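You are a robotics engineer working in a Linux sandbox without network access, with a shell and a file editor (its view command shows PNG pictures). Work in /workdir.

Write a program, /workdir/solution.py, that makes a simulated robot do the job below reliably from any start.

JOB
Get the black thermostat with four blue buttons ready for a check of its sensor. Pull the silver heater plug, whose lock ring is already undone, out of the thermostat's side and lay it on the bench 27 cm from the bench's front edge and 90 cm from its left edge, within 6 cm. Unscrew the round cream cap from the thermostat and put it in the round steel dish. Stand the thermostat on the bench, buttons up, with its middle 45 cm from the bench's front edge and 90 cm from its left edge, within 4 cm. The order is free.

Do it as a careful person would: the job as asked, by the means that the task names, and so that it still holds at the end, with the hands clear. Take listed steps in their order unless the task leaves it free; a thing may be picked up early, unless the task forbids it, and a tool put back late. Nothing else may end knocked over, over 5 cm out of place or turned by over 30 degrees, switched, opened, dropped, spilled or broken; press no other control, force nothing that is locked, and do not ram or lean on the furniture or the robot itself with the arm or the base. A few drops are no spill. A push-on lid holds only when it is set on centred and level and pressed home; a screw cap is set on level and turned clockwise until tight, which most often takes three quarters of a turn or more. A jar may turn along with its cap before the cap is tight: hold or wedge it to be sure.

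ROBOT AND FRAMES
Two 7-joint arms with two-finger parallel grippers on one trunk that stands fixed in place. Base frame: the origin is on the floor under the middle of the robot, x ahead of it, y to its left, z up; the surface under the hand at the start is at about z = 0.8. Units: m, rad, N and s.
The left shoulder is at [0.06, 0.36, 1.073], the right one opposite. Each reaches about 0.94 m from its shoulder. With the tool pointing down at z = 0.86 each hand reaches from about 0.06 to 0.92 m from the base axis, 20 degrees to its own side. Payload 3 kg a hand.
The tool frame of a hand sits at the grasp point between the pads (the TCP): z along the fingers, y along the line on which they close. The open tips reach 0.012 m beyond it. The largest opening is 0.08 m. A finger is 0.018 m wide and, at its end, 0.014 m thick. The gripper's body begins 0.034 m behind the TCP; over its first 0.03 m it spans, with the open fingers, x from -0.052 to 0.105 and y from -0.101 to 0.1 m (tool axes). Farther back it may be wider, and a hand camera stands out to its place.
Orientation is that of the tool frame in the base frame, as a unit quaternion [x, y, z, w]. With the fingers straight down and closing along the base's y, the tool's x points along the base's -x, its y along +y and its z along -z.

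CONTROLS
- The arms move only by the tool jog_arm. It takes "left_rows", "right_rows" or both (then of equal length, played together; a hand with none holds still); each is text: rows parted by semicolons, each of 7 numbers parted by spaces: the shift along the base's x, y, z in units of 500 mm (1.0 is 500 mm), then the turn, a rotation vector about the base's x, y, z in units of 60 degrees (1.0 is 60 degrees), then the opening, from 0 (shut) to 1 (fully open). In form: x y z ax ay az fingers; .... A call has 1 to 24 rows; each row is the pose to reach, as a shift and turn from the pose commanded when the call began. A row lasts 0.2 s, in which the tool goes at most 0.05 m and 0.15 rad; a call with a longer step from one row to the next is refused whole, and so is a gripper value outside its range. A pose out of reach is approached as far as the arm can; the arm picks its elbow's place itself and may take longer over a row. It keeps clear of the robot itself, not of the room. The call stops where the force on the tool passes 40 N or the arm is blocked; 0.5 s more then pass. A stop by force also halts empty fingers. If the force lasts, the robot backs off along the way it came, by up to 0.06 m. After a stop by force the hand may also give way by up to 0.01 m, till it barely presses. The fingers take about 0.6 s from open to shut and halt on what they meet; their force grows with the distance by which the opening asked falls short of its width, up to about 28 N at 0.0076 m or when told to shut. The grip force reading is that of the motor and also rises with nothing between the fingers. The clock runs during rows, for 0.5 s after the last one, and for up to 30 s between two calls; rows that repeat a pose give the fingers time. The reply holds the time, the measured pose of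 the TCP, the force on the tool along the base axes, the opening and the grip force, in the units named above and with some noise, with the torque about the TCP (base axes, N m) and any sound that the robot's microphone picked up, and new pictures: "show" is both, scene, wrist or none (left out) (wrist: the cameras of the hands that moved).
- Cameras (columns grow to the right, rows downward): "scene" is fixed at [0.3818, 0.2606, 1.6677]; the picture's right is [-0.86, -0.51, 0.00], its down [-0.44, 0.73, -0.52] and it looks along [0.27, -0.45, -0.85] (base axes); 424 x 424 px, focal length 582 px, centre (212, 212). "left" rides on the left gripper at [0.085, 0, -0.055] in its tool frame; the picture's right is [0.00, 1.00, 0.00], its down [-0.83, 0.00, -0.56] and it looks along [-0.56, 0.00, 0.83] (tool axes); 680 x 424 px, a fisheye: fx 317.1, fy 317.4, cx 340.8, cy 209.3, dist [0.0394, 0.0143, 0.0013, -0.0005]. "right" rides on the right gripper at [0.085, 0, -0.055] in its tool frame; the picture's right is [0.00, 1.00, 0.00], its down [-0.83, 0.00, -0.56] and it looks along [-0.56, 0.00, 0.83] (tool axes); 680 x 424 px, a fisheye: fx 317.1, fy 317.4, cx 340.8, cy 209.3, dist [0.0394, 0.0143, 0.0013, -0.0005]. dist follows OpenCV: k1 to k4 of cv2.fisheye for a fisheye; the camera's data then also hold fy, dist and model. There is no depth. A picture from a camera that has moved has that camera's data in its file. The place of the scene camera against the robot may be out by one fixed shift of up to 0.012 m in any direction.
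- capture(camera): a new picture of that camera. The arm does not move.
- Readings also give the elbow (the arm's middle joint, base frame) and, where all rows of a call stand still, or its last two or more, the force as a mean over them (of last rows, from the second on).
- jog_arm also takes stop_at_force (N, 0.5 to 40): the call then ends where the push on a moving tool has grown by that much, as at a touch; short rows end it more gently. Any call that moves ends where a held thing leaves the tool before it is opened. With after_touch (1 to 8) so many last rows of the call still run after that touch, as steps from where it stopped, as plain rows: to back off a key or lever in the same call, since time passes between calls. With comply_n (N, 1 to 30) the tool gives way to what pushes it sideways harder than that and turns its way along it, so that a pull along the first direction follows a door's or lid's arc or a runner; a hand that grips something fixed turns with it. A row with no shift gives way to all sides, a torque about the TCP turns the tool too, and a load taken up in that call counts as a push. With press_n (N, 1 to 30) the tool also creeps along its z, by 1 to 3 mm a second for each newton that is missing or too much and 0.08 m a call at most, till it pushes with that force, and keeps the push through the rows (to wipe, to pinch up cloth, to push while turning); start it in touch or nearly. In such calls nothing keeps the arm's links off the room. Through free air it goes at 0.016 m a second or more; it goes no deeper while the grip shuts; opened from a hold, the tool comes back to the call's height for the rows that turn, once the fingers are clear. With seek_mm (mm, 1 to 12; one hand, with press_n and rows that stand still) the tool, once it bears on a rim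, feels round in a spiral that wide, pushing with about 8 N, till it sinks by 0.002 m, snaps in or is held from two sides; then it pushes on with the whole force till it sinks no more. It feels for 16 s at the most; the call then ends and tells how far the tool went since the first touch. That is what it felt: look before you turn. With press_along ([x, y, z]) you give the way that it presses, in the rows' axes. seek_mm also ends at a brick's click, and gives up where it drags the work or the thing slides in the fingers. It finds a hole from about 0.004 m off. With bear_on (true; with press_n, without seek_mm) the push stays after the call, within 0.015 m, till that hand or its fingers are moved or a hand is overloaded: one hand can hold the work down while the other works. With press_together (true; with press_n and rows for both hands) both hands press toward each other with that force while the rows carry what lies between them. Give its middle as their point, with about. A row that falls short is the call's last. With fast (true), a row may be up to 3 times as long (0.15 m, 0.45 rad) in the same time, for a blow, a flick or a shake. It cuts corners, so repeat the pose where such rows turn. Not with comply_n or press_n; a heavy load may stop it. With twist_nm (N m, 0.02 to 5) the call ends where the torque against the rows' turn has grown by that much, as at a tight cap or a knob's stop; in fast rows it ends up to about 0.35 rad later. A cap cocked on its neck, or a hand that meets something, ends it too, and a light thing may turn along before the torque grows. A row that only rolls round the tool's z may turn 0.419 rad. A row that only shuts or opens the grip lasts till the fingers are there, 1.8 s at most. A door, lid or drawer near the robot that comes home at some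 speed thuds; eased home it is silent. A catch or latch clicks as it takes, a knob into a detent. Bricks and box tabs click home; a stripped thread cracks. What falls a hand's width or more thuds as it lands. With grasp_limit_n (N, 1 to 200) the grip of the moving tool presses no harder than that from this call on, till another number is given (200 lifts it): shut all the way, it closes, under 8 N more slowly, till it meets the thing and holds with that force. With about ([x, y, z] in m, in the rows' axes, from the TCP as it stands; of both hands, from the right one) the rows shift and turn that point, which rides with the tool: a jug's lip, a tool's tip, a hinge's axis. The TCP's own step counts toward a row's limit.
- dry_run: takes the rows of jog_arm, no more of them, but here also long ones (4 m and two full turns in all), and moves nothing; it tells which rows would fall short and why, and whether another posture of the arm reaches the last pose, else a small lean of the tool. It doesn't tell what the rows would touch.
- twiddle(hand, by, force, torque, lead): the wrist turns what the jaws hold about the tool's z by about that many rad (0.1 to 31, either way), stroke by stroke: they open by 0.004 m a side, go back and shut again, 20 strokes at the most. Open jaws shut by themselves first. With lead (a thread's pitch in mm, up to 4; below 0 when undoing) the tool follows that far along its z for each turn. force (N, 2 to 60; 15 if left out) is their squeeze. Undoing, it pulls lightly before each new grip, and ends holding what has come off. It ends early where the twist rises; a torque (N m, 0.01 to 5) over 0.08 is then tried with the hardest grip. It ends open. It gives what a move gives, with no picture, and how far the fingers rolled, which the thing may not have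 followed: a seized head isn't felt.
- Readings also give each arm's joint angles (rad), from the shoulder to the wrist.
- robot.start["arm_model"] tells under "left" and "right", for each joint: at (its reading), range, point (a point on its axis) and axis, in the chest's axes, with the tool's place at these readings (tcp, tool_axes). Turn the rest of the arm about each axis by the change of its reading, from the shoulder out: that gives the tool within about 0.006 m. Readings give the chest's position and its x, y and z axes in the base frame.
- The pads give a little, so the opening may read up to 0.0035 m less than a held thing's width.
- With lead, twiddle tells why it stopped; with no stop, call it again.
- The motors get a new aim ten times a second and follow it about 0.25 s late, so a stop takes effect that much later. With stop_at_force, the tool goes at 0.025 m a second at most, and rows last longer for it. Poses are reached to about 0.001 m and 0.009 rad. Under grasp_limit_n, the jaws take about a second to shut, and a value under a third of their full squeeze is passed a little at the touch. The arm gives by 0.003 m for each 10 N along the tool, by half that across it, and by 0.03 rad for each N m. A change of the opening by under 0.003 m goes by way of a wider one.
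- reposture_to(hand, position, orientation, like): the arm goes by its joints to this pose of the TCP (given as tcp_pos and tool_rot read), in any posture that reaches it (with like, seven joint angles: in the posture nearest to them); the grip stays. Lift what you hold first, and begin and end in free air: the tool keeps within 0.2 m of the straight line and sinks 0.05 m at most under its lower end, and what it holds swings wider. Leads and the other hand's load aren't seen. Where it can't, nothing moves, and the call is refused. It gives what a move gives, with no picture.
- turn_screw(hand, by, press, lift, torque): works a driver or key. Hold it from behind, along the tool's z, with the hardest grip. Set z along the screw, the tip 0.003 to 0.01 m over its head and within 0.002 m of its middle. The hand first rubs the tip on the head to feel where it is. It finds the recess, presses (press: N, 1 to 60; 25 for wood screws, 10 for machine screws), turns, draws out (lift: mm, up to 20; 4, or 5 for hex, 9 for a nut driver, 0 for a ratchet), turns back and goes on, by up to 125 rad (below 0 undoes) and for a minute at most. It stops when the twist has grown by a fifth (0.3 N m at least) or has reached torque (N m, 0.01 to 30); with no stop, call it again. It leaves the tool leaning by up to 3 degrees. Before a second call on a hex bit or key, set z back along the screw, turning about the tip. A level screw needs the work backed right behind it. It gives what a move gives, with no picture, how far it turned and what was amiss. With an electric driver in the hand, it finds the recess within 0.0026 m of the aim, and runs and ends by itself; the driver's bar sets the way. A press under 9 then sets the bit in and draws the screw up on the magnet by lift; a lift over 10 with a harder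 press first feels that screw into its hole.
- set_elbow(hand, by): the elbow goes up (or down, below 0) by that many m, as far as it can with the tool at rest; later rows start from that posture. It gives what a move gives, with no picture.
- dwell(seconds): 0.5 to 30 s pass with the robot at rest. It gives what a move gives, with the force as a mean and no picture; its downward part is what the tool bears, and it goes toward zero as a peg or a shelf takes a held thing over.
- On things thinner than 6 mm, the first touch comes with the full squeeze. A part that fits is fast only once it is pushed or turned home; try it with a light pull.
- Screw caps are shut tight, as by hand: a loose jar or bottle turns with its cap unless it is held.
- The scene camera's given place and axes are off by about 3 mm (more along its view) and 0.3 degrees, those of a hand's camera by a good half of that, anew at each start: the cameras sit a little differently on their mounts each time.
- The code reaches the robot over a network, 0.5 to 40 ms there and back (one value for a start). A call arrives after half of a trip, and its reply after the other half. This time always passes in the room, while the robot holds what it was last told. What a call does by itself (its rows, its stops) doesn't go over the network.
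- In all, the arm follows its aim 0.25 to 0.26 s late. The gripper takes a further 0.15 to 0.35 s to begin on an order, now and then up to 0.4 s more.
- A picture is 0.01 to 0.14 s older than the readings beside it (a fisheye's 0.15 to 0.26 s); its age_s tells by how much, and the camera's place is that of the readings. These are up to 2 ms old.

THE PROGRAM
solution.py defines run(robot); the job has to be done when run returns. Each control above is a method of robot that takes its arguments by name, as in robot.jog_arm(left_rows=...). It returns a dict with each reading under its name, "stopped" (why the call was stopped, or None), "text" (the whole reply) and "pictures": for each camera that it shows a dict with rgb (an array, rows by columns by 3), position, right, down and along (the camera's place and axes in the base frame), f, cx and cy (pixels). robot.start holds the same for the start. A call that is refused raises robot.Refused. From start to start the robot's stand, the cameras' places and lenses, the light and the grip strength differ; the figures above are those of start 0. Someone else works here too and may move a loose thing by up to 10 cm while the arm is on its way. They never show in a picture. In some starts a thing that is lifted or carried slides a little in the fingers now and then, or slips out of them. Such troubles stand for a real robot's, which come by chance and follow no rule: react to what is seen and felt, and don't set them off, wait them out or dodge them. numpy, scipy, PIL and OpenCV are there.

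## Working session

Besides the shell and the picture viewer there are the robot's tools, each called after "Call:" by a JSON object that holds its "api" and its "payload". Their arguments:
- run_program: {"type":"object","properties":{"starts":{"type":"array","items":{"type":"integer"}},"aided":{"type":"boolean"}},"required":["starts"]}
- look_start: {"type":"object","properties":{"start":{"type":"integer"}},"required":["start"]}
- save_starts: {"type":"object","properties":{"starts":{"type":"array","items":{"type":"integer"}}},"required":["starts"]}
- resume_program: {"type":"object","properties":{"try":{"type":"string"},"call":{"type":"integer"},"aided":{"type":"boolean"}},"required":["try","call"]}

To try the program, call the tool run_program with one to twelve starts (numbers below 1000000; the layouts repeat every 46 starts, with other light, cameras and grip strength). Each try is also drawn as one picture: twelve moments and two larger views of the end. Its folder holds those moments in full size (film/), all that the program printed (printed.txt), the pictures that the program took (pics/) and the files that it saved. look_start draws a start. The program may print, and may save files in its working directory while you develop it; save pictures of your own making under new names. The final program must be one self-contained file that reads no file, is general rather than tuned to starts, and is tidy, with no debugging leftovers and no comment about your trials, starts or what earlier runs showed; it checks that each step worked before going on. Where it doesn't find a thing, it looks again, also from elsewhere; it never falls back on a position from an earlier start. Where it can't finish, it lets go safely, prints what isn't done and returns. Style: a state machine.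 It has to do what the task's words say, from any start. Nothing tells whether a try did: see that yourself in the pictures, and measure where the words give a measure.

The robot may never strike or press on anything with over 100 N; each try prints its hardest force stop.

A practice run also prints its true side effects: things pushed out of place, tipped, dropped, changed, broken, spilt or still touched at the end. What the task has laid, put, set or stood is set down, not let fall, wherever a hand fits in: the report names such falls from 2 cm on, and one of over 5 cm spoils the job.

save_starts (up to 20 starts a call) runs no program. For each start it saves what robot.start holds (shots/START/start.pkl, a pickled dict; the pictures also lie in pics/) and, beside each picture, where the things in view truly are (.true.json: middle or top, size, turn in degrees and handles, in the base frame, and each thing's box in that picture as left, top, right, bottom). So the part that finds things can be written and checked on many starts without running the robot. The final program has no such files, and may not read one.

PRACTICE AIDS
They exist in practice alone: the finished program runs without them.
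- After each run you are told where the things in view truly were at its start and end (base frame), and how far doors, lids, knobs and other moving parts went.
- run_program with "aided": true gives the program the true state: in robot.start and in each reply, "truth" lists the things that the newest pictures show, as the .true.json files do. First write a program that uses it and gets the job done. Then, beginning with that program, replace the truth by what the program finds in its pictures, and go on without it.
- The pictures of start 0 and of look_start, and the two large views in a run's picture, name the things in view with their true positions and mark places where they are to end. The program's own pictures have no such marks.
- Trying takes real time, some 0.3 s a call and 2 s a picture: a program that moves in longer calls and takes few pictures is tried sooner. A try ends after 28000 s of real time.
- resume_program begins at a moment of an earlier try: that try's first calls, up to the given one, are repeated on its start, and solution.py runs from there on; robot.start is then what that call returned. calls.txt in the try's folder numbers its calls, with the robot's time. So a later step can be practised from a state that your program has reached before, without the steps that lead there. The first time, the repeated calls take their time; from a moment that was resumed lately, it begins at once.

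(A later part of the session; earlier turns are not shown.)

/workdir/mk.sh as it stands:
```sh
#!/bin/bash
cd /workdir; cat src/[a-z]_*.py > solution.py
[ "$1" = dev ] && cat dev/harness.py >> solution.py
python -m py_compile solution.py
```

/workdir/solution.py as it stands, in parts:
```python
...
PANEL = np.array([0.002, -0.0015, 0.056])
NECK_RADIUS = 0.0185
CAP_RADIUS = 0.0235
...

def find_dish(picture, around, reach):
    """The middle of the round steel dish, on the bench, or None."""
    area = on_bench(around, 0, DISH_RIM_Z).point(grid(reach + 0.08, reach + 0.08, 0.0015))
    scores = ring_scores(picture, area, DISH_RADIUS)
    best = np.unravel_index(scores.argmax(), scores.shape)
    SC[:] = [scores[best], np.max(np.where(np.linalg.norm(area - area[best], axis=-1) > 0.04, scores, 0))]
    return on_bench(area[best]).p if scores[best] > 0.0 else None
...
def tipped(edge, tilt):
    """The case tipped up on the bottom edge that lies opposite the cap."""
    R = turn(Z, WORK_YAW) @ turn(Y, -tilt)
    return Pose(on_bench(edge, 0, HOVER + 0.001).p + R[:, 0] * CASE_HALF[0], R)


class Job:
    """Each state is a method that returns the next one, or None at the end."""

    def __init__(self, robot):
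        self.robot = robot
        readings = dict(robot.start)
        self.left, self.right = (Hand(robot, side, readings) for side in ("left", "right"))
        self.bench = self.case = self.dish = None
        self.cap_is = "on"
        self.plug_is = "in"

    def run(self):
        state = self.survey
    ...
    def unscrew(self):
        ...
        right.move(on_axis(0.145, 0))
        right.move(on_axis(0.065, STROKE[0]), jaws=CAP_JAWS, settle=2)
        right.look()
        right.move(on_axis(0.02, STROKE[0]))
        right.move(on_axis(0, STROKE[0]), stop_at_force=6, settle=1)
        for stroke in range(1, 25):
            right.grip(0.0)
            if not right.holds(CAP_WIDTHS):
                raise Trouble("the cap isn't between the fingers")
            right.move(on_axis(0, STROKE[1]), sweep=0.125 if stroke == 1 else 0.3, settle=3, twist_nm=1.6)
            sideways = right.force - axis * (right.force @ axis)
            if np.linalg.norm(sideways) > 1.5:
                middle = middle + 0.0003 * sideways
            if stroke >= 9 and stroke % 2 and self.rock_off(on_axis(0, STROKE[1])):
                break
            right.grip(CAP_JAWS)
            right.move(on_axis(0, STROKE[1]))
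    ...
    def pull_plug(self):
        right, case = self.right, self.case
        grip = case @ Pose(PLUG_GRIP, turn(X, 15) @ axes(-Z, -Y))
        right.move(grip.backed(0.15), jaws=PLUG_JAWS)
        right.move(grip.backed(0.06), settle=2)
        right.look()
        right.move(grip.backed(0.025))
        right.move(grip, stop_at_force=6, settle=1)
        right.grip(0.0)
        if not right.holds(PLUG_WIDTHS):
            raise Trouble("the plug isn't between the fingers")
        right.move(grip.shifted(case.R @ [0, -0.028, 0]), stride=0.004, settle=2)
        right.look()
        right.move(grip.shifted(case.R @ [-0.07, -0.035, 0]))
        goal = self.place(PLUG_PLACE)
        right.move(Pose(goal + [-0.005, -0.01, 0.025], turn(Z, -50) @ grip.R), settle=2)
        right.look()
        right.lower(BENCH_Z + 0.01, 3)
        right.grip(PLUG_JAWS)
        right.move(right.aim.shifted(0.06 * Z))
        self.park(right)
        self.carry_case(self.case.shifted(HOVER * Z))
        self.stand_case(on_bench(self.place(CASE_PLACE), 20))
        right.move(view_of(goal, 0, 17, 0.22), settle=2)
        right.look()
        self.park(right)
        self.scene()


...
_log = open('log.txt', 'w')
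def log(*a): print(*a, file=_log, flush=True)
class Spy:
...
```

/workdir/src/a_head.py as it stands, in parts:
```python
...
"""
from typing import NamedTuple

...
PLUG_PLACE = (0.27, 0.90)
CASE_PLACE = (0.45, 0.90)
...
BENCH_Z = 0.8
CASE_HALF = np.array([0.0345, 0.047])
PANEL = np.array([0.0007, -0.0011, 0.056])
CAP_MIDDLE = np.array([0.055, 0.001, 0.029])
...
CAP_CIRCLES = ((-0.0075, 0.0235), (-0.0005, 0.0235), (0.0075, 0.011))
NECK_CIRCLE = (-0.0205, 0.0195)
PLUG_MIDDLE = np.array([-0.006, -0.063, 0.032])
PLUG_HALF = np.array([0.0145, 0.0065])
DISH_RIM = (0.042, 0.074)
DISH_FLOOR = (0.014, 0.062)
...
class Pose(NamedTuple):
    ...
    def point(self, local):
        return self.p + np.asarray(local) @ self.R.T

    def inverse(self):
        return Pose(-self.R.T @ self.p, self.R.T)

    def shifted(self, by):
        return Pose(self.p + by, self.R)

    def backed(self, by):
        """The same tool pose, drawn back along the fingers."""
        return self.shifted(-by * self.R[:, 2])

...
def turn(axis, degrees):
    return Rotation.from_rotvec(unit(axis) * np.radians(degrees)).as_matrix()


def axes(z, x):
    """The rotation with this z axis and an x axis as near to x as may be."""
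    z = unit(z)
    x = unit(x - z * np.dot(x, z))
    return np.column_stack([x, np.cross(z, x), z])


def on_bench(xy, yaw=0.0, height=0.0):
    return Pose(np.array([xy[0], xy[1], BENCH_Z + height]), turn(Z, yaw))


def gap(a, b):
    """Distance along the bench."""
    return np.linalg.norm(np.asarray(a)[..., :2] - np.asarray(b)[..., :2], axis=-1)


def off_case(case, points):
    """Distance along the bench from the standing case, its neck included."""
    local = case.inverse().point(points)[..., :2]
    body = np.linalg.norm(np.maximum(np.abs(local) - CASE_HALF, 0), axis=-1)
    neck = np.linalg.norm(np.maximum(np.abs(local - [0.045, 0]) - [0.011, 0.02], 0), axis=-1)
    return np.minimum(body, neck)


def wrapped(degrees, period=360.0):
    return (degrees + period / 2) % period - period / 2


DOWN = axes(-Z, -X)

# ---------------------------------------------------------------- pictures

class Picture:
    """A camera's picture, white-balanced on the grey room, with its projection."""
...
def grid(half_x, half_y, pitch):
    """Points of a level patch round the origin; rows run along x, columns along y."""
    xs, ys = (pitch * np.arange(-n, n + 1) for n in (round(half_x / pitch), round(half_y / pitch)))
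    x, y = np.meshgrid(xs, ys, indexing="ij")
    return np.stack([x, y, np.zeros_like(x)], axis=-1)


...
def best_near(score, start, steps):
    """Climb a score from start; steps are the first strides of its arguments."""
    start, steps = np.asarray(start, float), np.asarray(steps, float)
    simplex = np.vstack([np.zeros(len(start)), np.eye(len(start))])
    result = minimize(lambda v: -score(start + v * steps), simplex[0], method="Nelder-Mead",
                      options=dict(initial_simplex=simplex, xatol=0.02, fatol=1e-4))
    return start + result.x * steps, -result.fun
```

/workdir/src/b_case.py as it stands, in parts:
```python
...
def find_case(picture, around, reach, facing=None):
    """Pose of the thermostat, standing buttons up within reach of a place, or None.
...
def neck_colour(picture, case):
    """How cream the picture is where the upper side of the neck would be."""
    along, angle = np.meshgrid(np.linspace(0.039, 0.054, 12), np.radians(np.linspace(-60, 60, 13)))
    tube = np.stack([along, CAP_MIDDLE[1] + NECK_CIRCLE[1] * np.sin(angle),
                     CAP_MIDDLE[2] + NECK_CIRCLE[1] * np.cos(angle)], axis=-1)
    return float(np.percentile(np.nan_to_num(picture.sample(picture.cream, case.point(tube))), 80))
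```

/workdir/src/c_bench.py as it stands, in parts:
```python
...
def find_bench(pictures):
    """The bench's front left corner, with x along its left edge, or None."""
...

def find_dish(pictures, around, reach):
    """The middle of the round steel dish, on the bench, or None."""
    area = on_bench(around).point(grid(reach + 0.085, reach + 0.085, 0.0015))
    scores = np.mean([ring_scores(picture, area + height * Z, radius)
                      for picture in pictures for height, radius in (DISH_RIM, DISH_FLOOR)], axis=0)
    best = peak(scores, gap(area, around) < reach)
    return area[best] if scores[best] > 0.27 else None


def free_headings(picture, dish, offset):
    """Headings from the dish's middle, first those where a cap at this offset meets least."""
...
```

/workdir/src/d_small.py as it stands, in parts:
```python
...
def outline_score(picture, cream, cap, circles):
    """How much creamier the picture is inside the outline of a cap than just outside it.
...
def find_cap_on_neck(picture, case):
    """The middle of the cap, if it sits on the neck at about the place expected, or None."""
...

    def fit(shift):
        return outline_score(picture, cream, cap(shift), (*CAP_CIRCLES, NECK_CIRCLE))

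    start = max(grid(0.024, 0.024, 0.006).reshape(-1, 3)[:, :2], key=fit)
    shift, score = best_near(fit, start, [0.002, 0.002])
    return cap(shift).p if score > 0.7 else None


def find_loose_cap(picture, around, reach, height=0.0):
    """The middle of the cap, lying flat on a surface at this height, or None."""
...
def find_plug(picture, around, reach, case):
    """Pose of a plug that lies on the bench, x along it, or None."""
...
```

```bash
cd /workdir && python - <<'E'
s=open('src/d_small.py').read()
s=s.replace('''    def fit(shift):
        return outline_score(picture, cream, cap(shift), (*CAP_CIRCLES, NECK_CIRCLE))

    start = max(grid(0.024, 0.024, 0.006).reshape(-1, 3)[:, :2], key=fit)
    shift, score = best_near(fit, start, [0.002, 0.002])
    return cap(shift).p if score > 0.7 else None
''','''    def best_fit(circles):
        def fit(shift):
            return outline_score(picture, cream, cap(shift), circles)
        start = max(grid(0.024, 0.024, 0.006).reshape(-1, 3)[:, :2], key=fit)
        return best_near(fit, start, [0.002, 0.002])

    shift, score = best_fit((NECK_CIRCLES[0], *CAP_CIRCLES))
    return cap(shift).p if score > max(0.7, best_fit(NECK_CIRCLES)[1]) else None
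''')
open('src/d_small.py','w').write(s)
s=open('src/a_head.py').read()
s=s.replace("NECK_CIRCLE = (-0.0205, 0.0195)","NECK_RADIUS = 0.0195\nNECK_CIRCLES = ((-0.0205, NECK_RADIUS), (-0.002, NECK_RADIUS))")
s=s.replace("PLUG_MIDDLE = np.array([-0.006, -0.063, 0.032])\n","")
open('src/a_head.py','w').write(s)
s=open('src/b_case.py').read()
s=s.replace("NECK_CIRCLE[1]","NECK_RADIUS")
open('src/b_case.py','w').write(s)
s=open('src/c_bench.py').read()
s=s.replace("def find_dish(pictures, around, reach):","def find_dish(picture, around, reach):").replace('''                      for picture in pictures for height, radius in (DISH_RIM, DISH_FLOOR)], axis=0)''','''                      for height, radius in (DISH_RIM, DISH_FLOOR)], axis=0)''')
open('src/c_bench.py','w').write(s)
E
cat > src/e_hands.py <<'E'


# ---------------------------------------------------------------- moving the hands

SHOULDERS = {"left": np.array([0.06, 0.36]), "right": np.array([0.06, -0.36])}
PARKS = {"left": Pose(np.array([0.45, 0.58, 1.12]), turn(Y, 20) @ DOWN),
         "right": Pose(np.array([0.45, -0.35, 1.12]), turn(Y, 20) @ DOWN)}
CAMERA_AT = np.array([0.085, 0, -0.055])
CAMERA_LEAN = 34.2
FULL_OPENING = 0.08
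FULL_GRIP = 200


class Trouble(Exception):
    """A step didn't go as planned."""


def between(start, end, stride, sweep):
    """Poses from start (left out) to end, at most stride metres and sweep radians apart."""
    shift = end.p - start.p
    spin = Rotation.from_matrix(end.R @ start.R.T).as_rotvec()
    count = int(np.ceil(max(np.linalg.norm(shift) / stride, np.linalg.norm(spin) / sweep, 1)))
    return [Pose(start.p + shift * k, Rotation.from_rotvec(spin * k).as_matrix() @ start.R)
            for k in np.arange(1, count + 1) / count]


def view_of(target, heading, lean, distance):
    """Tool pose whose camera looks at a point along a heading, leaning from straight down."""
    tool = turn(Z, heading) @ turn(Y, CAMERA_LEAN - lean) @ DOWN
    along = turn(Z, heading) @ turn(Y, -lean) @ -Z
    return Pose(np.asarray(target) - along * distance - tool @ CAMERA_AT, tool)


class Hand:
    """One arm with its gripper. The aim is the pose last commanded, jaws the opening asked."""

    def __init__(self, robot, side, readings):
        self.robot, self.side, self.readings = robot, side, readings
        self.aim = self.pose
        self.jaws = 0.0 if self.read("grasp_force") > 5 else self.opening

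    def read(self, name):
        return self.readings[f"{self.side}_{name}"]

    @property
    def pose(self):
        return Pose(np.array(self.read("tcp_pos")),
                    Rotation.from_quat(self.read("tool_rot")).as_matrix())

    @property
    def opening(self):
        return self.read("opening")

    @property
    def force(self):
        """The force on the tool, as a mean where the last call gave one."""
        return np.array(self.readings.get(f"{self.side}_mean force", self.read("force")))

    def holds(self, widths):
        return self.jaws == 0 and widths[0] < self.opening < widths[1]

    def bearing(self, place):
        """The heading from the shoulder to a place."""
        x, y = np.asarray(place)[:2] - SHOULDERS[self.side]
        return np.degrees(np.arctan2(y, x))

    def rows(self, poses):
        steps = [[*(pose.p - self.aim.p) / 0.5,
                  *Rotation.from_matrix(pose.R @ self.aim.R.T).as_rotvec() / (np.pi / 3),
                  min(1.0, self.jaws / FULL_OPENING)] for pose in poses]
        return {f"{self.side}_rows": "; ".join(" ".join(f"{v:.5f}" for v in step) for step in steps)}

    def reaches(self, goal):
        rows = self.rows(between(self.aim, goal, 0.2, 0.4))
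        return "fall short" not in self.robot.dry_run(**rows)["text"]

    def play(self, poses, **options):
        """Run one call of rows. False if it was stopped or fell short."""
        reply = self.robot.jog_arm(**self.rows(poses), **options)
        self.readings.pop(f"{self.side}_mean force", None)
        self.readings.update(reply)
        arrived = not reply["stopped"] and np.linalg.norm(poses[-1].p - self.pose.p) < 0.02
        self.aim = poses[-1] if arrived else self.pose
        return arrived

    def try_move(self, goal, jaws=None, stride=0.04, sweep=0.125, settle=0, **options):
        """Go straight to a pose and stand there for settle rows. False if it didn't get there."""
        self.jaws = self.jaws if jaws is None else jaws
        poses = between(self.aim, goal, stride, sweep) + [goal] * settle
        return all(self.play(poses[k:k + 24], **options) for k in range(0, len(poses), 24))

    def move(self, goal, **options):
        if not self.try_move(goal, **options):
            why = (self.readings["stopped"] or "it fell short").split(";")[0]
            raise Trouble(f"the {self.side} hand didn't get there: {why}")

    def pause_at(self, goal, **options):
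        """Come to rest in free air; the next moves count from where the tool really is."""
        self.move(goal, settle=3, **options)
        self.aim = self.pose

    def look_from(self, goal, **options):
        self.pause_at(goal, **options)
        return Picture(self.robot.capture(camera=self.side)["pictures"][self.side])

    def views(self, place):
        """Pictures of a place on the bench: from close by, then from other sides and higher up."""
        for distance in (0.21, 0.38):
            for swing, lean in ((0, 25), (0, 48), (50, 30), (-50, 30)):
                pose = view_of(on_bench(place).p, self.bearing(place) + swing, lean, distance)
                if self.reaches(pose):
                    yield self.look_from(pose, jaws=FULL_OPENING)

    def rise(self, height):
        """Go straight up to a height over the bench, if lower."""
        if self.aim.p[2] < BENCH_Z + height:
            self.move(on_bench(self.aim.p, 0, height)._replace(R=self.aim.R))

    def lower(self, height, force):
        """Go straight down until something is felt, or to a height over the bench."""
        self.try_move(on_bench(self.aim.p, 0, height)._replace(R=self.aim.R), stop_at_force=force)

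    def shut(self, force=FULL_GRIP):
        self.jaws = 0.0
        self.play([self.aim], grasp_limit_n=force)

    def let_go(self, room=0.014):
        self.jaws = min(FULL_OPENING, self.opening + room)
        self.play([self.aim])

    def park(self):
        """Draw the open hand back, up and out of the way."""
        if self.aim.p[2] < BENCH_Z + 0.15:
            self.try_move(self.aim.backed(0.11))
        self.rise(0.19)
        self.move(PARKS[self.side], jaws=FULL_OPENING)
E
cat > src/f_job.py <<'E'


# ---------------------------------------------------------------- the job

MOST_STEPS = 120
CASE_WIDTHS = (0.064, 0.075)
CAP_WIDTHS = (0.0415, 0.051)
PLUG_WIDTHS = (0.009, 0.021)
CAP_JAWS = 0.06
PLUG_JAWS = 0.032

SURVEY = [Pose(np.array(p), turn(Y, 20) @ DOWN)
          for p in ([0.45, 0.40, 1.12], [0.50, 0.72, 1.10], [0.44, 0.86, 1.15],
                    [0.38, 0.65, 1.20], [0.40, 0.25, 1.20])]
IN_FRONT = (0.62, 0.08)

# The left hand takes the case by its free end, leaning away from the cap and the buttons.
# It carries it just over the bench, so that it pushes a lead aside rather than lands on it.
CASE_GRIP = Pose(np.array([0, 0.040, 0.044]), turn(X, -28) @ axes(-Z, Y))
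HOVER = 0.002

# For unscrewing, the case is tipped up on its edge where both arms reach it well.
WORK_PLACE = (0.643, 0.018)
WORK_YAW = -68
WORK_TILT = 38
STROKE = (-5, 60)
FEWEST_STROKES, MOST_STROKES = 9, 40

# The cap goes into the dish edge first and swings flat there, which frees it from the pads.
CAP_LEAN = 30
CAP_OFFSET = 0.037

# The plug is pulled with the case between the two places, where the leads lie slack.
PULL_PLACE = (0.36, 0.85)
PLUG_GRIP = Pose(np.array([-0.006, -0.067, 0.034]), turn(X, 15) @ axes(-Z, -Y))
PLUG_PULL = 0.028
FINAL_YAW = 20

LOWEST_GRIP = 0.0145


def tipped(case, tilt):
    """The case tipped up on the bottom edge that lies opposite the cap."""
    edge = Pose(-CASE_HALF[0] * X, np.eye(3))
    return case @ Pose(edge.p, turn(Y, -tilt)) @ edge.inverse()


def leaning(heading, lean):
    """The tool pointing down, its camera toward a heading and its wrist leaning away from it."""
    return turn(Z, heading) @ turn(Y, -lean) @ axes(-Z, X)


def first_found(results):
    return next((result for result in results if result is not None), None)


class Job:
    """Each state is a method that returns the next one, or None at the end.

    The cap is "on", "held", "loose" or "done"; the plug is "in", "held", "loose" or "done".
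    """

    def __init__(self, robot):
        self.robot = robot
        readings = dict(robot.start)
        self.left, self.right = (Hand(robot, side, readings) for side in ("left", "right"))
        self.bench = self.dish = self.case = self.cap = self.plug = None
        self.cap_is, self.plug_is, self.case_stands = "on", "in", False
        self.carrier = self.right
        self.case_width = None
        self.strokes = 0
        self.cap_lean = CAP_LEAN

    def run(self):
        state = self.decide
        for _ in range(MOST_STEPS):
            try:
                state = state()
            except (Trouble, self.robot.Refused) as trouble:
                print(f"{state.__name__}: {trouble}")
                state = self.recover
            if state is None:
                return
        self.give_up()

    def decide(self):
        if self.bench is None or self.dish is None:
            return self.survey
        if self.cap_is == "held":
            return self.put_cap
        if self.cap_is == "loose":
            return self.check_cap
        if self.plug_is == "held":
            return self.lay_plug
        if self.cap_is == "on" or self.plug_is == "in" or not self.case_stands:
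            return self.grip_case
        if self.plug_is == "loose":
            return self.check_plug
        return self.check_case

    def recover(self):
        """Take stock; set the case down and park each hand that isn't carrying anything."""
        if self.cap_is == "held" and not self.carrier.holds(CAP_WIDTHS):
            self.cap_is, self.cap = "loose", self.carrier.pose.p
        if self.plug_is == "held" and not self.right.holds(PLUG_WIDTHS):
            self.plug_is, self.plug = "loose", self.right.pose.p
        for hand in (self.right, self.left):
            if not self.carries(hand):
                self.clear(hand)
        return self.decide

    def give_up(self):
        for hand in (self.right, self.left):
            try:
                if self.carries(hand):
                    hand.lower(LOWEST_GRIP, 4)
                self.clear(hand)
            except (Trouble, self.robot.Refused) as trouble:
                print(f"give_up: {trouble}")
        parts = {"the cap into the dish": self.cap_is == "done",
                 "the plug to its place": self.plug_is == "done",
                 "the thermostat to its place": self.case_stands}
        print("Not done:", "; ".join(part for part in parts if not parts[part]) or "the last check")

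    def carries(self, hand):
        return (self.cap_is == "held" and hand is self.carrier
                or self.plug_is == "held" and hand is self.right)

    def clear(self, hand):
        if hand is self.left and hand.holds(CASE_WIDTHS):
            self.set_case_down()
        if hand.jaws == 0:
            hand.let_go()
        hand.park()

    def place(self, distances):
        """The point at these distances from the bench's front and left edges."""
        return self.bench.point([distances[0], -distances[1], 0])

    def scene(self):
        return Picture(self.robot.capture(camera="scene")["pictures"]["scene"])

    def survey(self):
        self.right.park()
        pictures = []
        for pose in SURVEY:
            pictures.append(self.left.look_from(pose, jaws=FULL_OPENING))
            if self.dish is None:
                self.dish = find_dish(pictures[-1], IN_FRONT, 0.38)
            if self.bench is None and len(pictures) >= 3:
                self.bench = find_bench(pictures)
            if self.bench is not None and self.dish is not None:
                return self.decide
        raise Trouble("the bench's edges or the dish can't be made out")

    # ------------------------------------------------------------ the thermostat

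    def spot_case(self):
        """Find the case roughly: with the fixed camera, or else with the left hand's."""
        facing, last = (self.case.yaw, self.case.p) if self.case else (None, IN_FRONT)
        case = first_found(find_case(picture, IN_FRONT, 0.4, facing)
                           for picture in chain([self.scene()], self.left.views(last)))
        if case is None:
            raise Trouble("the thermostat isn't to be seen standing buttons up")
        self.case = case

    def measure_case(self):
        """Two looks a quarter turn apart, between which the camera's own offset cancels."""
        case = self.case
        pairs = [[view_of(case.point(PANEL), case.yaw + heading, lean, 0.2) for heading in (0, -90)]
                 for lean in (27, 48)]
        poses = pairs[0] if all(map(self.left.reaches, pairs[0])) else pairs[1]
        a, b = (find_case(self.left.look_from(pose, jaws=FULL_OPENING), case.p, 0.05, case.yaw)
                for pose in poses)
        if a is None or b is None or gap(a.p, b.p) > 0.012 or gap(a.p, case.p) > 0.025:
            raise Trouble("the thermostat isn't where it was first seen")
        offset = np.linalg.solve(np.eye(2) - turn(Z, -90)[:2, :2], (a.p - b.p)[:2])
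        self.case = on_bench(a.p[:2] - offset, b.yaw)

    def grip_case(self):
        left, self.case_stands = self.left, False
        self.spot_case()
        self.measure_case()
        grip = self.case @ CASE_GRIP
        picture = left.look_from(grip.shifted(0.075 * Z + 0.01 * self.case.R[:, 1]))
        seen = find_case(picture, self.case.p, 0.03, self.case.yaw)
        if seen is None or gap(seen.p, self.case.p) > 0.011 or abs(wrapped(seen.yaw - self.case.yaw)) > 4:
            raise Trouble("the thermostat isn't where it was measured")
        left.move(grip.backed(0.03))
        left.move(grip, stop_at_force=6, settle=1)
        left.shut()
        self.case_width = left.opening
        if not left.holds(CASE_WIDTHS):
            raise Trouble("the thermostat isn't between the fingers")
        if self.cap_is == "on":
            return self.present_cap
        if self.plug_is != "in":
            return self.stand_case
        handy = (gap(self.case.p, self.place(PULL_PLACE)) < 0.03
                 and abs(wrapped(self.case.yaw - self.bench.yaw)) < 15)
        return self.pull_plug if handy else self.bring_case

    def held_case(self):
        """Where the case in the left hand would stand on the bench, and how far it is tipped."""
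        held = self.left.aim @ CASE_GRIP.inverse()
        tilt = np.degrees(np.arcsin(held.R[2, 0]))
        level = tipped(held, -tilt)
        return on_bench(level.p, level.yaw), tilt

    def carry_case(self, case, tilt=0.0):
        """Bring the held case to a place and a tilt, its lowest edge just over the bench."""
        start, start_tilt = self.held_case()
        ways = between(start, case, 0.015, 0.1)
        tilts = np.linspace(start_tilt, tilt, int(abs(tilt - start_tilt) / 6) + 2)
        stages = [(start, part) for part in tilts if start_tilt > tilt or part == start_tilt]
        stages += [(way, min(tilt, start_tilt)) for way in ways]
        stages += [(case, part) for part in tilts if start_tilt < tilt]
        poses = [tipped(pose.shifted(HOVER * Z), part) @ CASE_GRIP for pose, part in stages]
        arrived = all(self.left.play(poses[k:k + 24]) for k in range(0, len(poses), 24))
        self.case = self.held_case()[0]
        if not arrived or not self.left.holds(CASE_WIDTHS):
            raise Trouble("the thermostat didn't come along")

    def check_hold(self):
        if abs(self.left.opening - self.case_width) > 0.0008:
            raise Trouble("the thermostat has turned in the fingers")

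    def set_case_down(self):
        case, tilt = self.held_case()
        if tilt > 25 and self.strokes >= FEWEST_STROKES - 1 and self.cap_is != "held":
            # The cap may have fallen under the raised side.
            case = case @ Pose(-0.06 * X, np.eye(3))
            self.carry_case(case, 25)
        if tilt > 3:
            self.carry_case(case)
        self.left.lower(CASE_GRIP.p[2] - 0.002, 5)
        self.left.let_go()

    def bring_case(self):
        self.carry_case(on_bench(self.place(PULL_PLACE), self.bench.yaw))
        self.clear(self.left)
        return self.decide

    def stand_case(self):
        self.carry_case(on_bench(self.place(CASE_PLACE), self.bench.yaw + FINAL_YAW))
        self.clear(self.left)
        self.case_stands = True
        return self.decide

    def check_case(self):
        self.spot_case()
        if gap(self.case.p, self.place(CASE_PLACE)) > 0.025:
            self.case_stands, self.plug_is = False, "loose"
            raise Trouble("the thermostat isn't at its place")
        self.left.park()
        print("Done: the cap is in the dish; the plug and the thermostat are at their places.")

    # ------------------------------------------------------------ the cap

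    def present_cap(self):
        y = np.clip(self.dish[1] - 0.18, WORK_PLACE[1] - 0.07, WORK_PLACE[1])
        self.carry_case(on_bench((WORK_PLACE[0], y), WORK_YAW), WORK_TILT)
        self.check_hold()
        return self.unscrew

    def unscrew(self):
        right, case = self.right, self.left.aim @ CASE_GRIP.inverse()
        axis, middle = case.R[:, 0], case.point(CAP_MIDDLE)

        def on_axis(out, roll):
            return Pose(middle + axis * out, case.R @ turn(X, roll) @ axes(-X, -Y))

        right.move(on_axis(0.145, 0))
        seen = find_cap_on_neck(right.look_from(on_axis(0.065, STROKE[0]), jaws=CAP_JAWS), case)
        if seen is None and self.strokes >= FEWEST_STROKES - 1:
            self.cap_is, self.cap = "loose", middle
        if seen is None or np.linalg.norm(seen - middle) > 0.01:
            raise Trouble("the cap isn't where the left hand should be holding it")
        middle = seen
        right.move(on_axis(0.02, STROKE[0]))
        right.move(on_axis(0, STROKE[0]), stop_at_force=6, settle=1)
        while True:
            right.shut()
            self.check_hold()
            if not right.holds(CAP_WIDTHS):
                raise Trouble("the cap isn't between the fingers")
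            right.move(on_axis(0, STROKE[1]), sweep=0.3 if self.strokes else 0.125, settle=3, twist_nm=1.6)
            self.strokes += 1
            sideways = right.force - axis * (right.force @ axis)
            if self.strokes >= FEWEST_STROKES and self.rock_off(on_axis(0, STROKE[1])):
                break
            if self.strokes >= MOST_STROKES:
                return self.give_up
            if np.linalg.norm(sideways) > 1.5:
                middle = middle + 0.0003 * sideways
            right.let_go()
            right.move(on_axis(0, STROKE[0]), sweep=0.3, settle=1)
        self.cap_is, self.carrier = "held", right
        right.move(on_axis(0.05, STROKE[1]), stride=0.02)
        for aside in ([-0.02, -0.15, 0.11], [-0.09, -0.14, 0.04]):
            right.move(Pose(self.case.p + aside, leaning(220, 0)))
        if not right.holds(CAP_WIDTHS):
            raise Trouble("the cap has left the fingers")
        return self.bring_case

    def rock_off(self, seat):
        """Past its thread the cap still clings to the neck: rock it under a light pull."""
        right = self.right
        for pull in (0.008, 0.012, 0.016):
            drawn = seat.backed(pull)
            right.play([Pose(drawn.p, drawn.R @ turn(X, 6 * side))
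                        for side in (0, 1, 1, 0, -1, -1, 0, 1, 1, 0, -1, -1, 0, 0, 0, 0)])
            if not right.holds(CAP_WIDTHS):
                raise Trouble("the fingers have come off the cap")
            if right.force @ seat.R[:, 2] < 2:
                return True
        right.move(seat, settle=1)
        return False

    def look_into_dish(self, hand):
        """Find the dish anew; gives a picture from straight above it."""
        hand.rise(0.07)
        for height, reach in ((0.075, 0.13), (0.075, 0.13), (0.2, 0.25), (0.075, 0.13), (0.3, 0.4)):
            poses = [Pose(self.dish + turn(Z, heading) @ [-0.056, 0, height], leaning(heading, CAP_LEAN))
                     for heading in (135, 100, 170, 70)]
            pose = next(filter(hand.reaches, poses), None)
            if pose is None:
                return None
            picture = hand.look_from(pose)
            seen = find_dish(picture, self.dish, reach)
            if seen is not None:
                moved, self.dish = gap(seen, self.dish), seen
                if moved < 0.02 and height < 0.1:
                    return picture
        raise Trouble("the dish isn't where it was")

    def put_cap(self):
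        hand = self.carrier
        picture = self.look_into_dish(hand)
        headings = free_headings(picture, self.dish, CAP_OFFSET) if picture else []
        spots = (Pose(self.dish + turn(Z, heading) @ [CAP_OFFSET - 0.004, 0, 0.07],
                      leaning(heading, self.cap_lean)) for heading in headings)
        spot = next(filter(hand.reaches, spots), None)
        if spot is None:
            return self.pass_cap
        seen = find_dish(hand.look_from(spot), self.dish, 0.13)
        if seen is None or gap(seen, self.dish) > 0.01:
            raise Trouble("the dish isn't where it was measured")
        if not hand.holds(CAP_WIDTHS):
            raise Trouble("the cap has left the fingers")
        hand.shut(10)
        hand.move(spot.shifted(seen - self.dish - 0.025 * Z))
        self.dish = seen
        hand.lower(DISH_FLOOR[0] + LOWEST_GRIP, 5)
        self.cap_is, self.cap = "loose", self.dish
        hand.let_go(0.007)
        hand.rise(0.08)
        return self.check_cap

    def pass_cap(self):
        """Lay the cap on the bench for the other hand, which reaches the dish."""
        hand = self.carrier
        hand.move(Pose(self.place((PLUG_PLACE[0] - 0.1, PLUG_PLACE[1])) + 0.06 * Z,
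                       leaning(135, self.cap_lean)))
        hand.shut(10)
        hand.lower(LOWEST_GRIP, 5)
        self.cap_is, self.cap = "loose", hand.pose.p
        self.clear(hand)
        self.carrier = self.left if hand is self.right else self.right
        return self.check_cap

    def check_cap(self):
        """See where the cap has got to."""
        hand = self.carrier
        hand.shut(10)
        if hand.holds(CAP_WIDTHS):
            self.cap_is, self.cap_lean = "held", CAP_LEAN - self.cap_lean
            raise Trouble("the cap clings to a finger")
        for picture in hand.views(self.cap):
            dish = find_dish(picture, self.dish, 0.13)
            if dish is not None and find_loose_cap(picture, dish, 0.05, DISH_FLOOR[0]) is not None:
                self.cap_is = "done"
                hand.park()
                return self.decide
            cap = find_loose_cap(picture, self.cap, 0.35)
            if cap is not None and gap(cap, self.dish if dish is None else dish) > DISH_RIM[1]:
                self.cap = cap
                return self.fetch_cap
        self.cap_is = "on"
        raise Trouble("the cap isn't to be seen in the dish or on the bench")

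    def fetch_cap(self):
        self.pick_up(self.carrier, self.cap, range(0, 360, 15), CAP_JAWS + 0.006, CAP_WIDTHS,
                     lambda picture: find_loose_cap(picture, self.cap, 0.03))
        self.cap_is, self.cap_lean = "held", CAP_LEAN
        return self.put_cap

    def room_for(self, grip, jaws):
        """How far the fingers and the gripper's body stay from the case and the dish."""
        fingers = [[x, side * (jaws / 2 + y), 0.012]
                   for x in (-0.009, 0.009) for y in (0, 0.016) for side in (-1, 1)]
        body = [[x, y, -0.034] for x in (-0.02, 0.02) for y in np.linspace(-0.1, 0.1, 11)]
        points = grip.point(fingers + body + [[-0.052, -0.02, -0.034], [-0.052, 0.02, -0.034]])
        heights = points[:, 2] - BENCH_Z
        return min(np.maximum(off_case(self.case, points), heights - PANEL[2]).min(),
                   np.maximum(gap(points, self.dish) - DISH_RIM[1], heights - DISH_RIM[0]).min(), 0.02)

    def pick_up(self, hand, place, headings, jaws, widths, find):
        """Take a small thing from the bench; find tells where it is in a last picture."""
        grips = [Pose(on_bench(place, 0, LOWEST_GRIP).p, leaning(heading, 0)) for heading in headings]
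        grips.sort(key=lambda grip: (-round(self.room_for(grip, jaws), 3),
                                     abs(wrapped(grip.yaw - hand.bearing(place) - 180))))
        grip = next(filter(hand.reaches, grips), None)
        if grip is None or self.room_for(grip, jaws) < 0.002:
            raise Trouble(f"the {hand.side} hand can't get at it")
        hand.move(grip.backed(0.11), jaws=jaws)
        seen = find(hand.look_from(grip.backed(0.07)))
        if seen is None:
            raise Trouble("it isn't where it was first seen")
        hand.move(Pose(on_bench(seen, 0, 0.035).p, grip.R))
        hand.lower(LOWEST_GRIP, 5)
        hand.shut(14)
        if not hand.holds(widths):
            raise Trouble("it isn't between the fingers")
        hand.rise(0.03)

    # ------------------------------------------------------------ the plug

    def pull_plug(self):
        right, case = self.right, self.case
        grip = case @ PLUG_GRIP
        right.move(grip.backed(0.15), jaws=PLUG_JAWS)
        right.pause_at(grip.backed(0.03))
        right.move(grip, stop_at_force=6, settle=1)
        right.shut()
        self.plug_is, self.plug = "loose", grip.p
        if not right.holds(PLUG_WIDTHS):
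            raise Trouble("the plug isn't between the fingers")
        right.move(grip.shifted(case.R @ [0, -PLUG_PULL, 0]), stride=0.004, settle=3)
        if not right.holds(PLUG_WIDTHS):
            raise Trouble("the plug has left the fingers")
        if np.linalg.norm(right.force) > 6:
            self.plug_is = "in"
            right.move(grip, stride=0.01)
            raise Trouble("the plug doesn't come")
        self.plug_is = "held"
        right.move(Pose(grip.p + case.R @ [-0.07, -0.035, -0.005], grip.R), stride=0.025)
        right.move(Pose(right.aim.p, turn(Z, -50) @ grip.R))
        return self.lay_plug

    def lay_plug(self):
        right = self.right
        right.move(Pose(self.place(PLUG_PLACE) + 0.028 * Z, right.aim.R), stride=0.025)
        if not right.holds(PLUG_WIDTHS):
            raise Trouble("the plug has left the fingers")
        right.lower(LOWEST_GRIP - 0.002, 4)
        self.plug_is, self.plug = "loose", right.pose.p
        right.let_go(0.018)
        right.park()
        return self.stand_case if self.left.holds(CASE_WIDTHS) else self.decide

    def check_plug(self):
        """See where the plug has got to: first where it was let go, then farther off."""
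        plug = first_found(find_plug(picture, self.plug, reach, self.case)
                           for picture in self.right.views(self.plug) for reach in (0.05, 0.14))
        if plug is None:
            self.plug_is = "in"
            raise Trouble("the plug isn't to be seen on the bench")
        if gap(plug.p, self.place(PLUG_PLACE)) < 0.04:
            self.plug_is = "done"
            self.right.park()
            return self.decide

        def find(picture):
            seen = find_plug(picture, plug.p, 0.02, self.case)
            return seen and seen.p

        self.plug = plug.p
        self.pick_up(self.right, plug.p, (plug.yaw, plug.yaw + 180), PLUG_JAWS + 0.008, PLUG_WIDTHS, find)
        self.plug_is = "held"
        return self.lay_plug


def run(robot):
    Job(robot).run()
E
sed -i 's/^from typing import NamedTuple/from itertools import chain\nfrom typing import NamedTuple/' src/a_head.py
cat > dev/harness.py <<'E'


# ---- development harness
import pickle, sys, traceback
np.set_printoptions(precision=4, suppress=True, linewidth=200)
_log = open('log.txt', 'w')
def log(*a): print(*a, file=_log, flush=True)
_print = print
def print(*a, **k):
    _print(*a, **k)
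    if 'file' not in k: _print('PRINT', *a, file=_log, flush=True)
class Spy:
    def __init__(s, robot):
        s.r = robot; s.start = robot.start; s.Refused = robot.Refused; s.n = 0; s.truth = {}; s.seen = {}; s.t = 0; s.last = dict(robot.start); s.pic = ''
        s.watch(robot.start)
    def watch(s, r):
        s.t = r.get('time', s.t); s.last.update(r)
        for t in r.get('truth') or []:
            s.truth[t['name']] = t
            n = t['name']
            if n in ('thermostat', 'steel parts dish', 'sensor cap', 'heater plug') and (n not in s.seen or np.linalg.norm(np.array(t['centre']) - s.seen[n]) > 0.004):
                s.seen[n] = np.array(t['centre']); log('      TRUE', s.t, n, t['centre'], t['yaw'], t['tilt'])
    def __getattr__(s, name):
        f = getattr(s.r, name)
        def call(**kw):
            r = f(**kw); s.n += 1; s.watch(r)
            st = [x.name for x in traceback.extract_stack() if x.name in Job.__dict__ and x.name != 'run'] or ['x']
            if r.get('stopped'): log('   STOP', s.n, s.t, '/'.join(st), r['stopped'][:110])
            for line in r.get('text', '').split('\n'):
                if 'sound' in line or 'heard' in line: log('   SOUND', s.n, s.t, line[:150])
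            if name == 'dry_run' and 'fall short' in r['text']: log('   SHORT', s.n, '/'.join(st))
            if name == 'jog_arm':
                h = 'left' if 'left_rows' in kw else 'right'
                log(f"  .{s.n} {s.t} {'/'.join(st)} {h[0]} p={r[h+'_tcp_pos']} F={r.get(h+'_mean force', r[h+'_force'])} o={r['left_opening']},{r['right_opening']}")
            if name == 'capture':
                c = kw['camera']; p = dict(r['pictures'][c]); l = s.last; s.pic = f"p{s.n:03d}_{st[0]}_{c}"
                pickle.dump(dict(p, truth=list(s.truth.values()), fresh=[t['name'] for t in r.get('truth') or []],
                                 hands={h: (l.get(h + '_tcp_pos'), l.get(h + '_tool_rot'), l.get(h + '_opening')) for h in ('left', 'right')}),
                            open(s.pic + '.pkl', 'wb'))
            return r
        return call
_THING = dict(find_case='thermostat', find_dish='steel parts dish', find_cap_on_neck='sensor cap', find_loose_cap='sensor cap', find_plug='heater plug')
def _wrap(name):
    f = globals()[name]
    def g(*a, **k):
        r = f(*a, **k); t = SPY[0].truth.get(_THING.get(name))
        p = r.p if isinstance(r, Pose) else r
        err = np.round(1000 * (p - t['centre']))[:3 if 'neck' in name else 2] if t and r is not None else ''
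        log('  ', name, SPY[0].pic, p, round(float(r.yaw), 1) if isinstance(r, Pose) else '', 'err', err)
        return r
    globals()[name] = g
for _n in [n for n in globals() if n.startswith('find_')]: _wrap(_n)
_run = run
SPY = []
MOST_STEPS = 45
def run(robot):
    SPY[:] = [Spy(robot)]
    try: _run(SPY[0])
    except Exception:
        log(traceback.format_exc()); print(traceback.format_exc()[-400:])
E
sed -i 's/^def log(\*a): print(/def log(*a): _print(/' dev/harness.py
./mk.sh dev && python -m pyflakes solution.py 2>/dev/null | head; wc -l solution.py
```

```text
1076 solution.py
```

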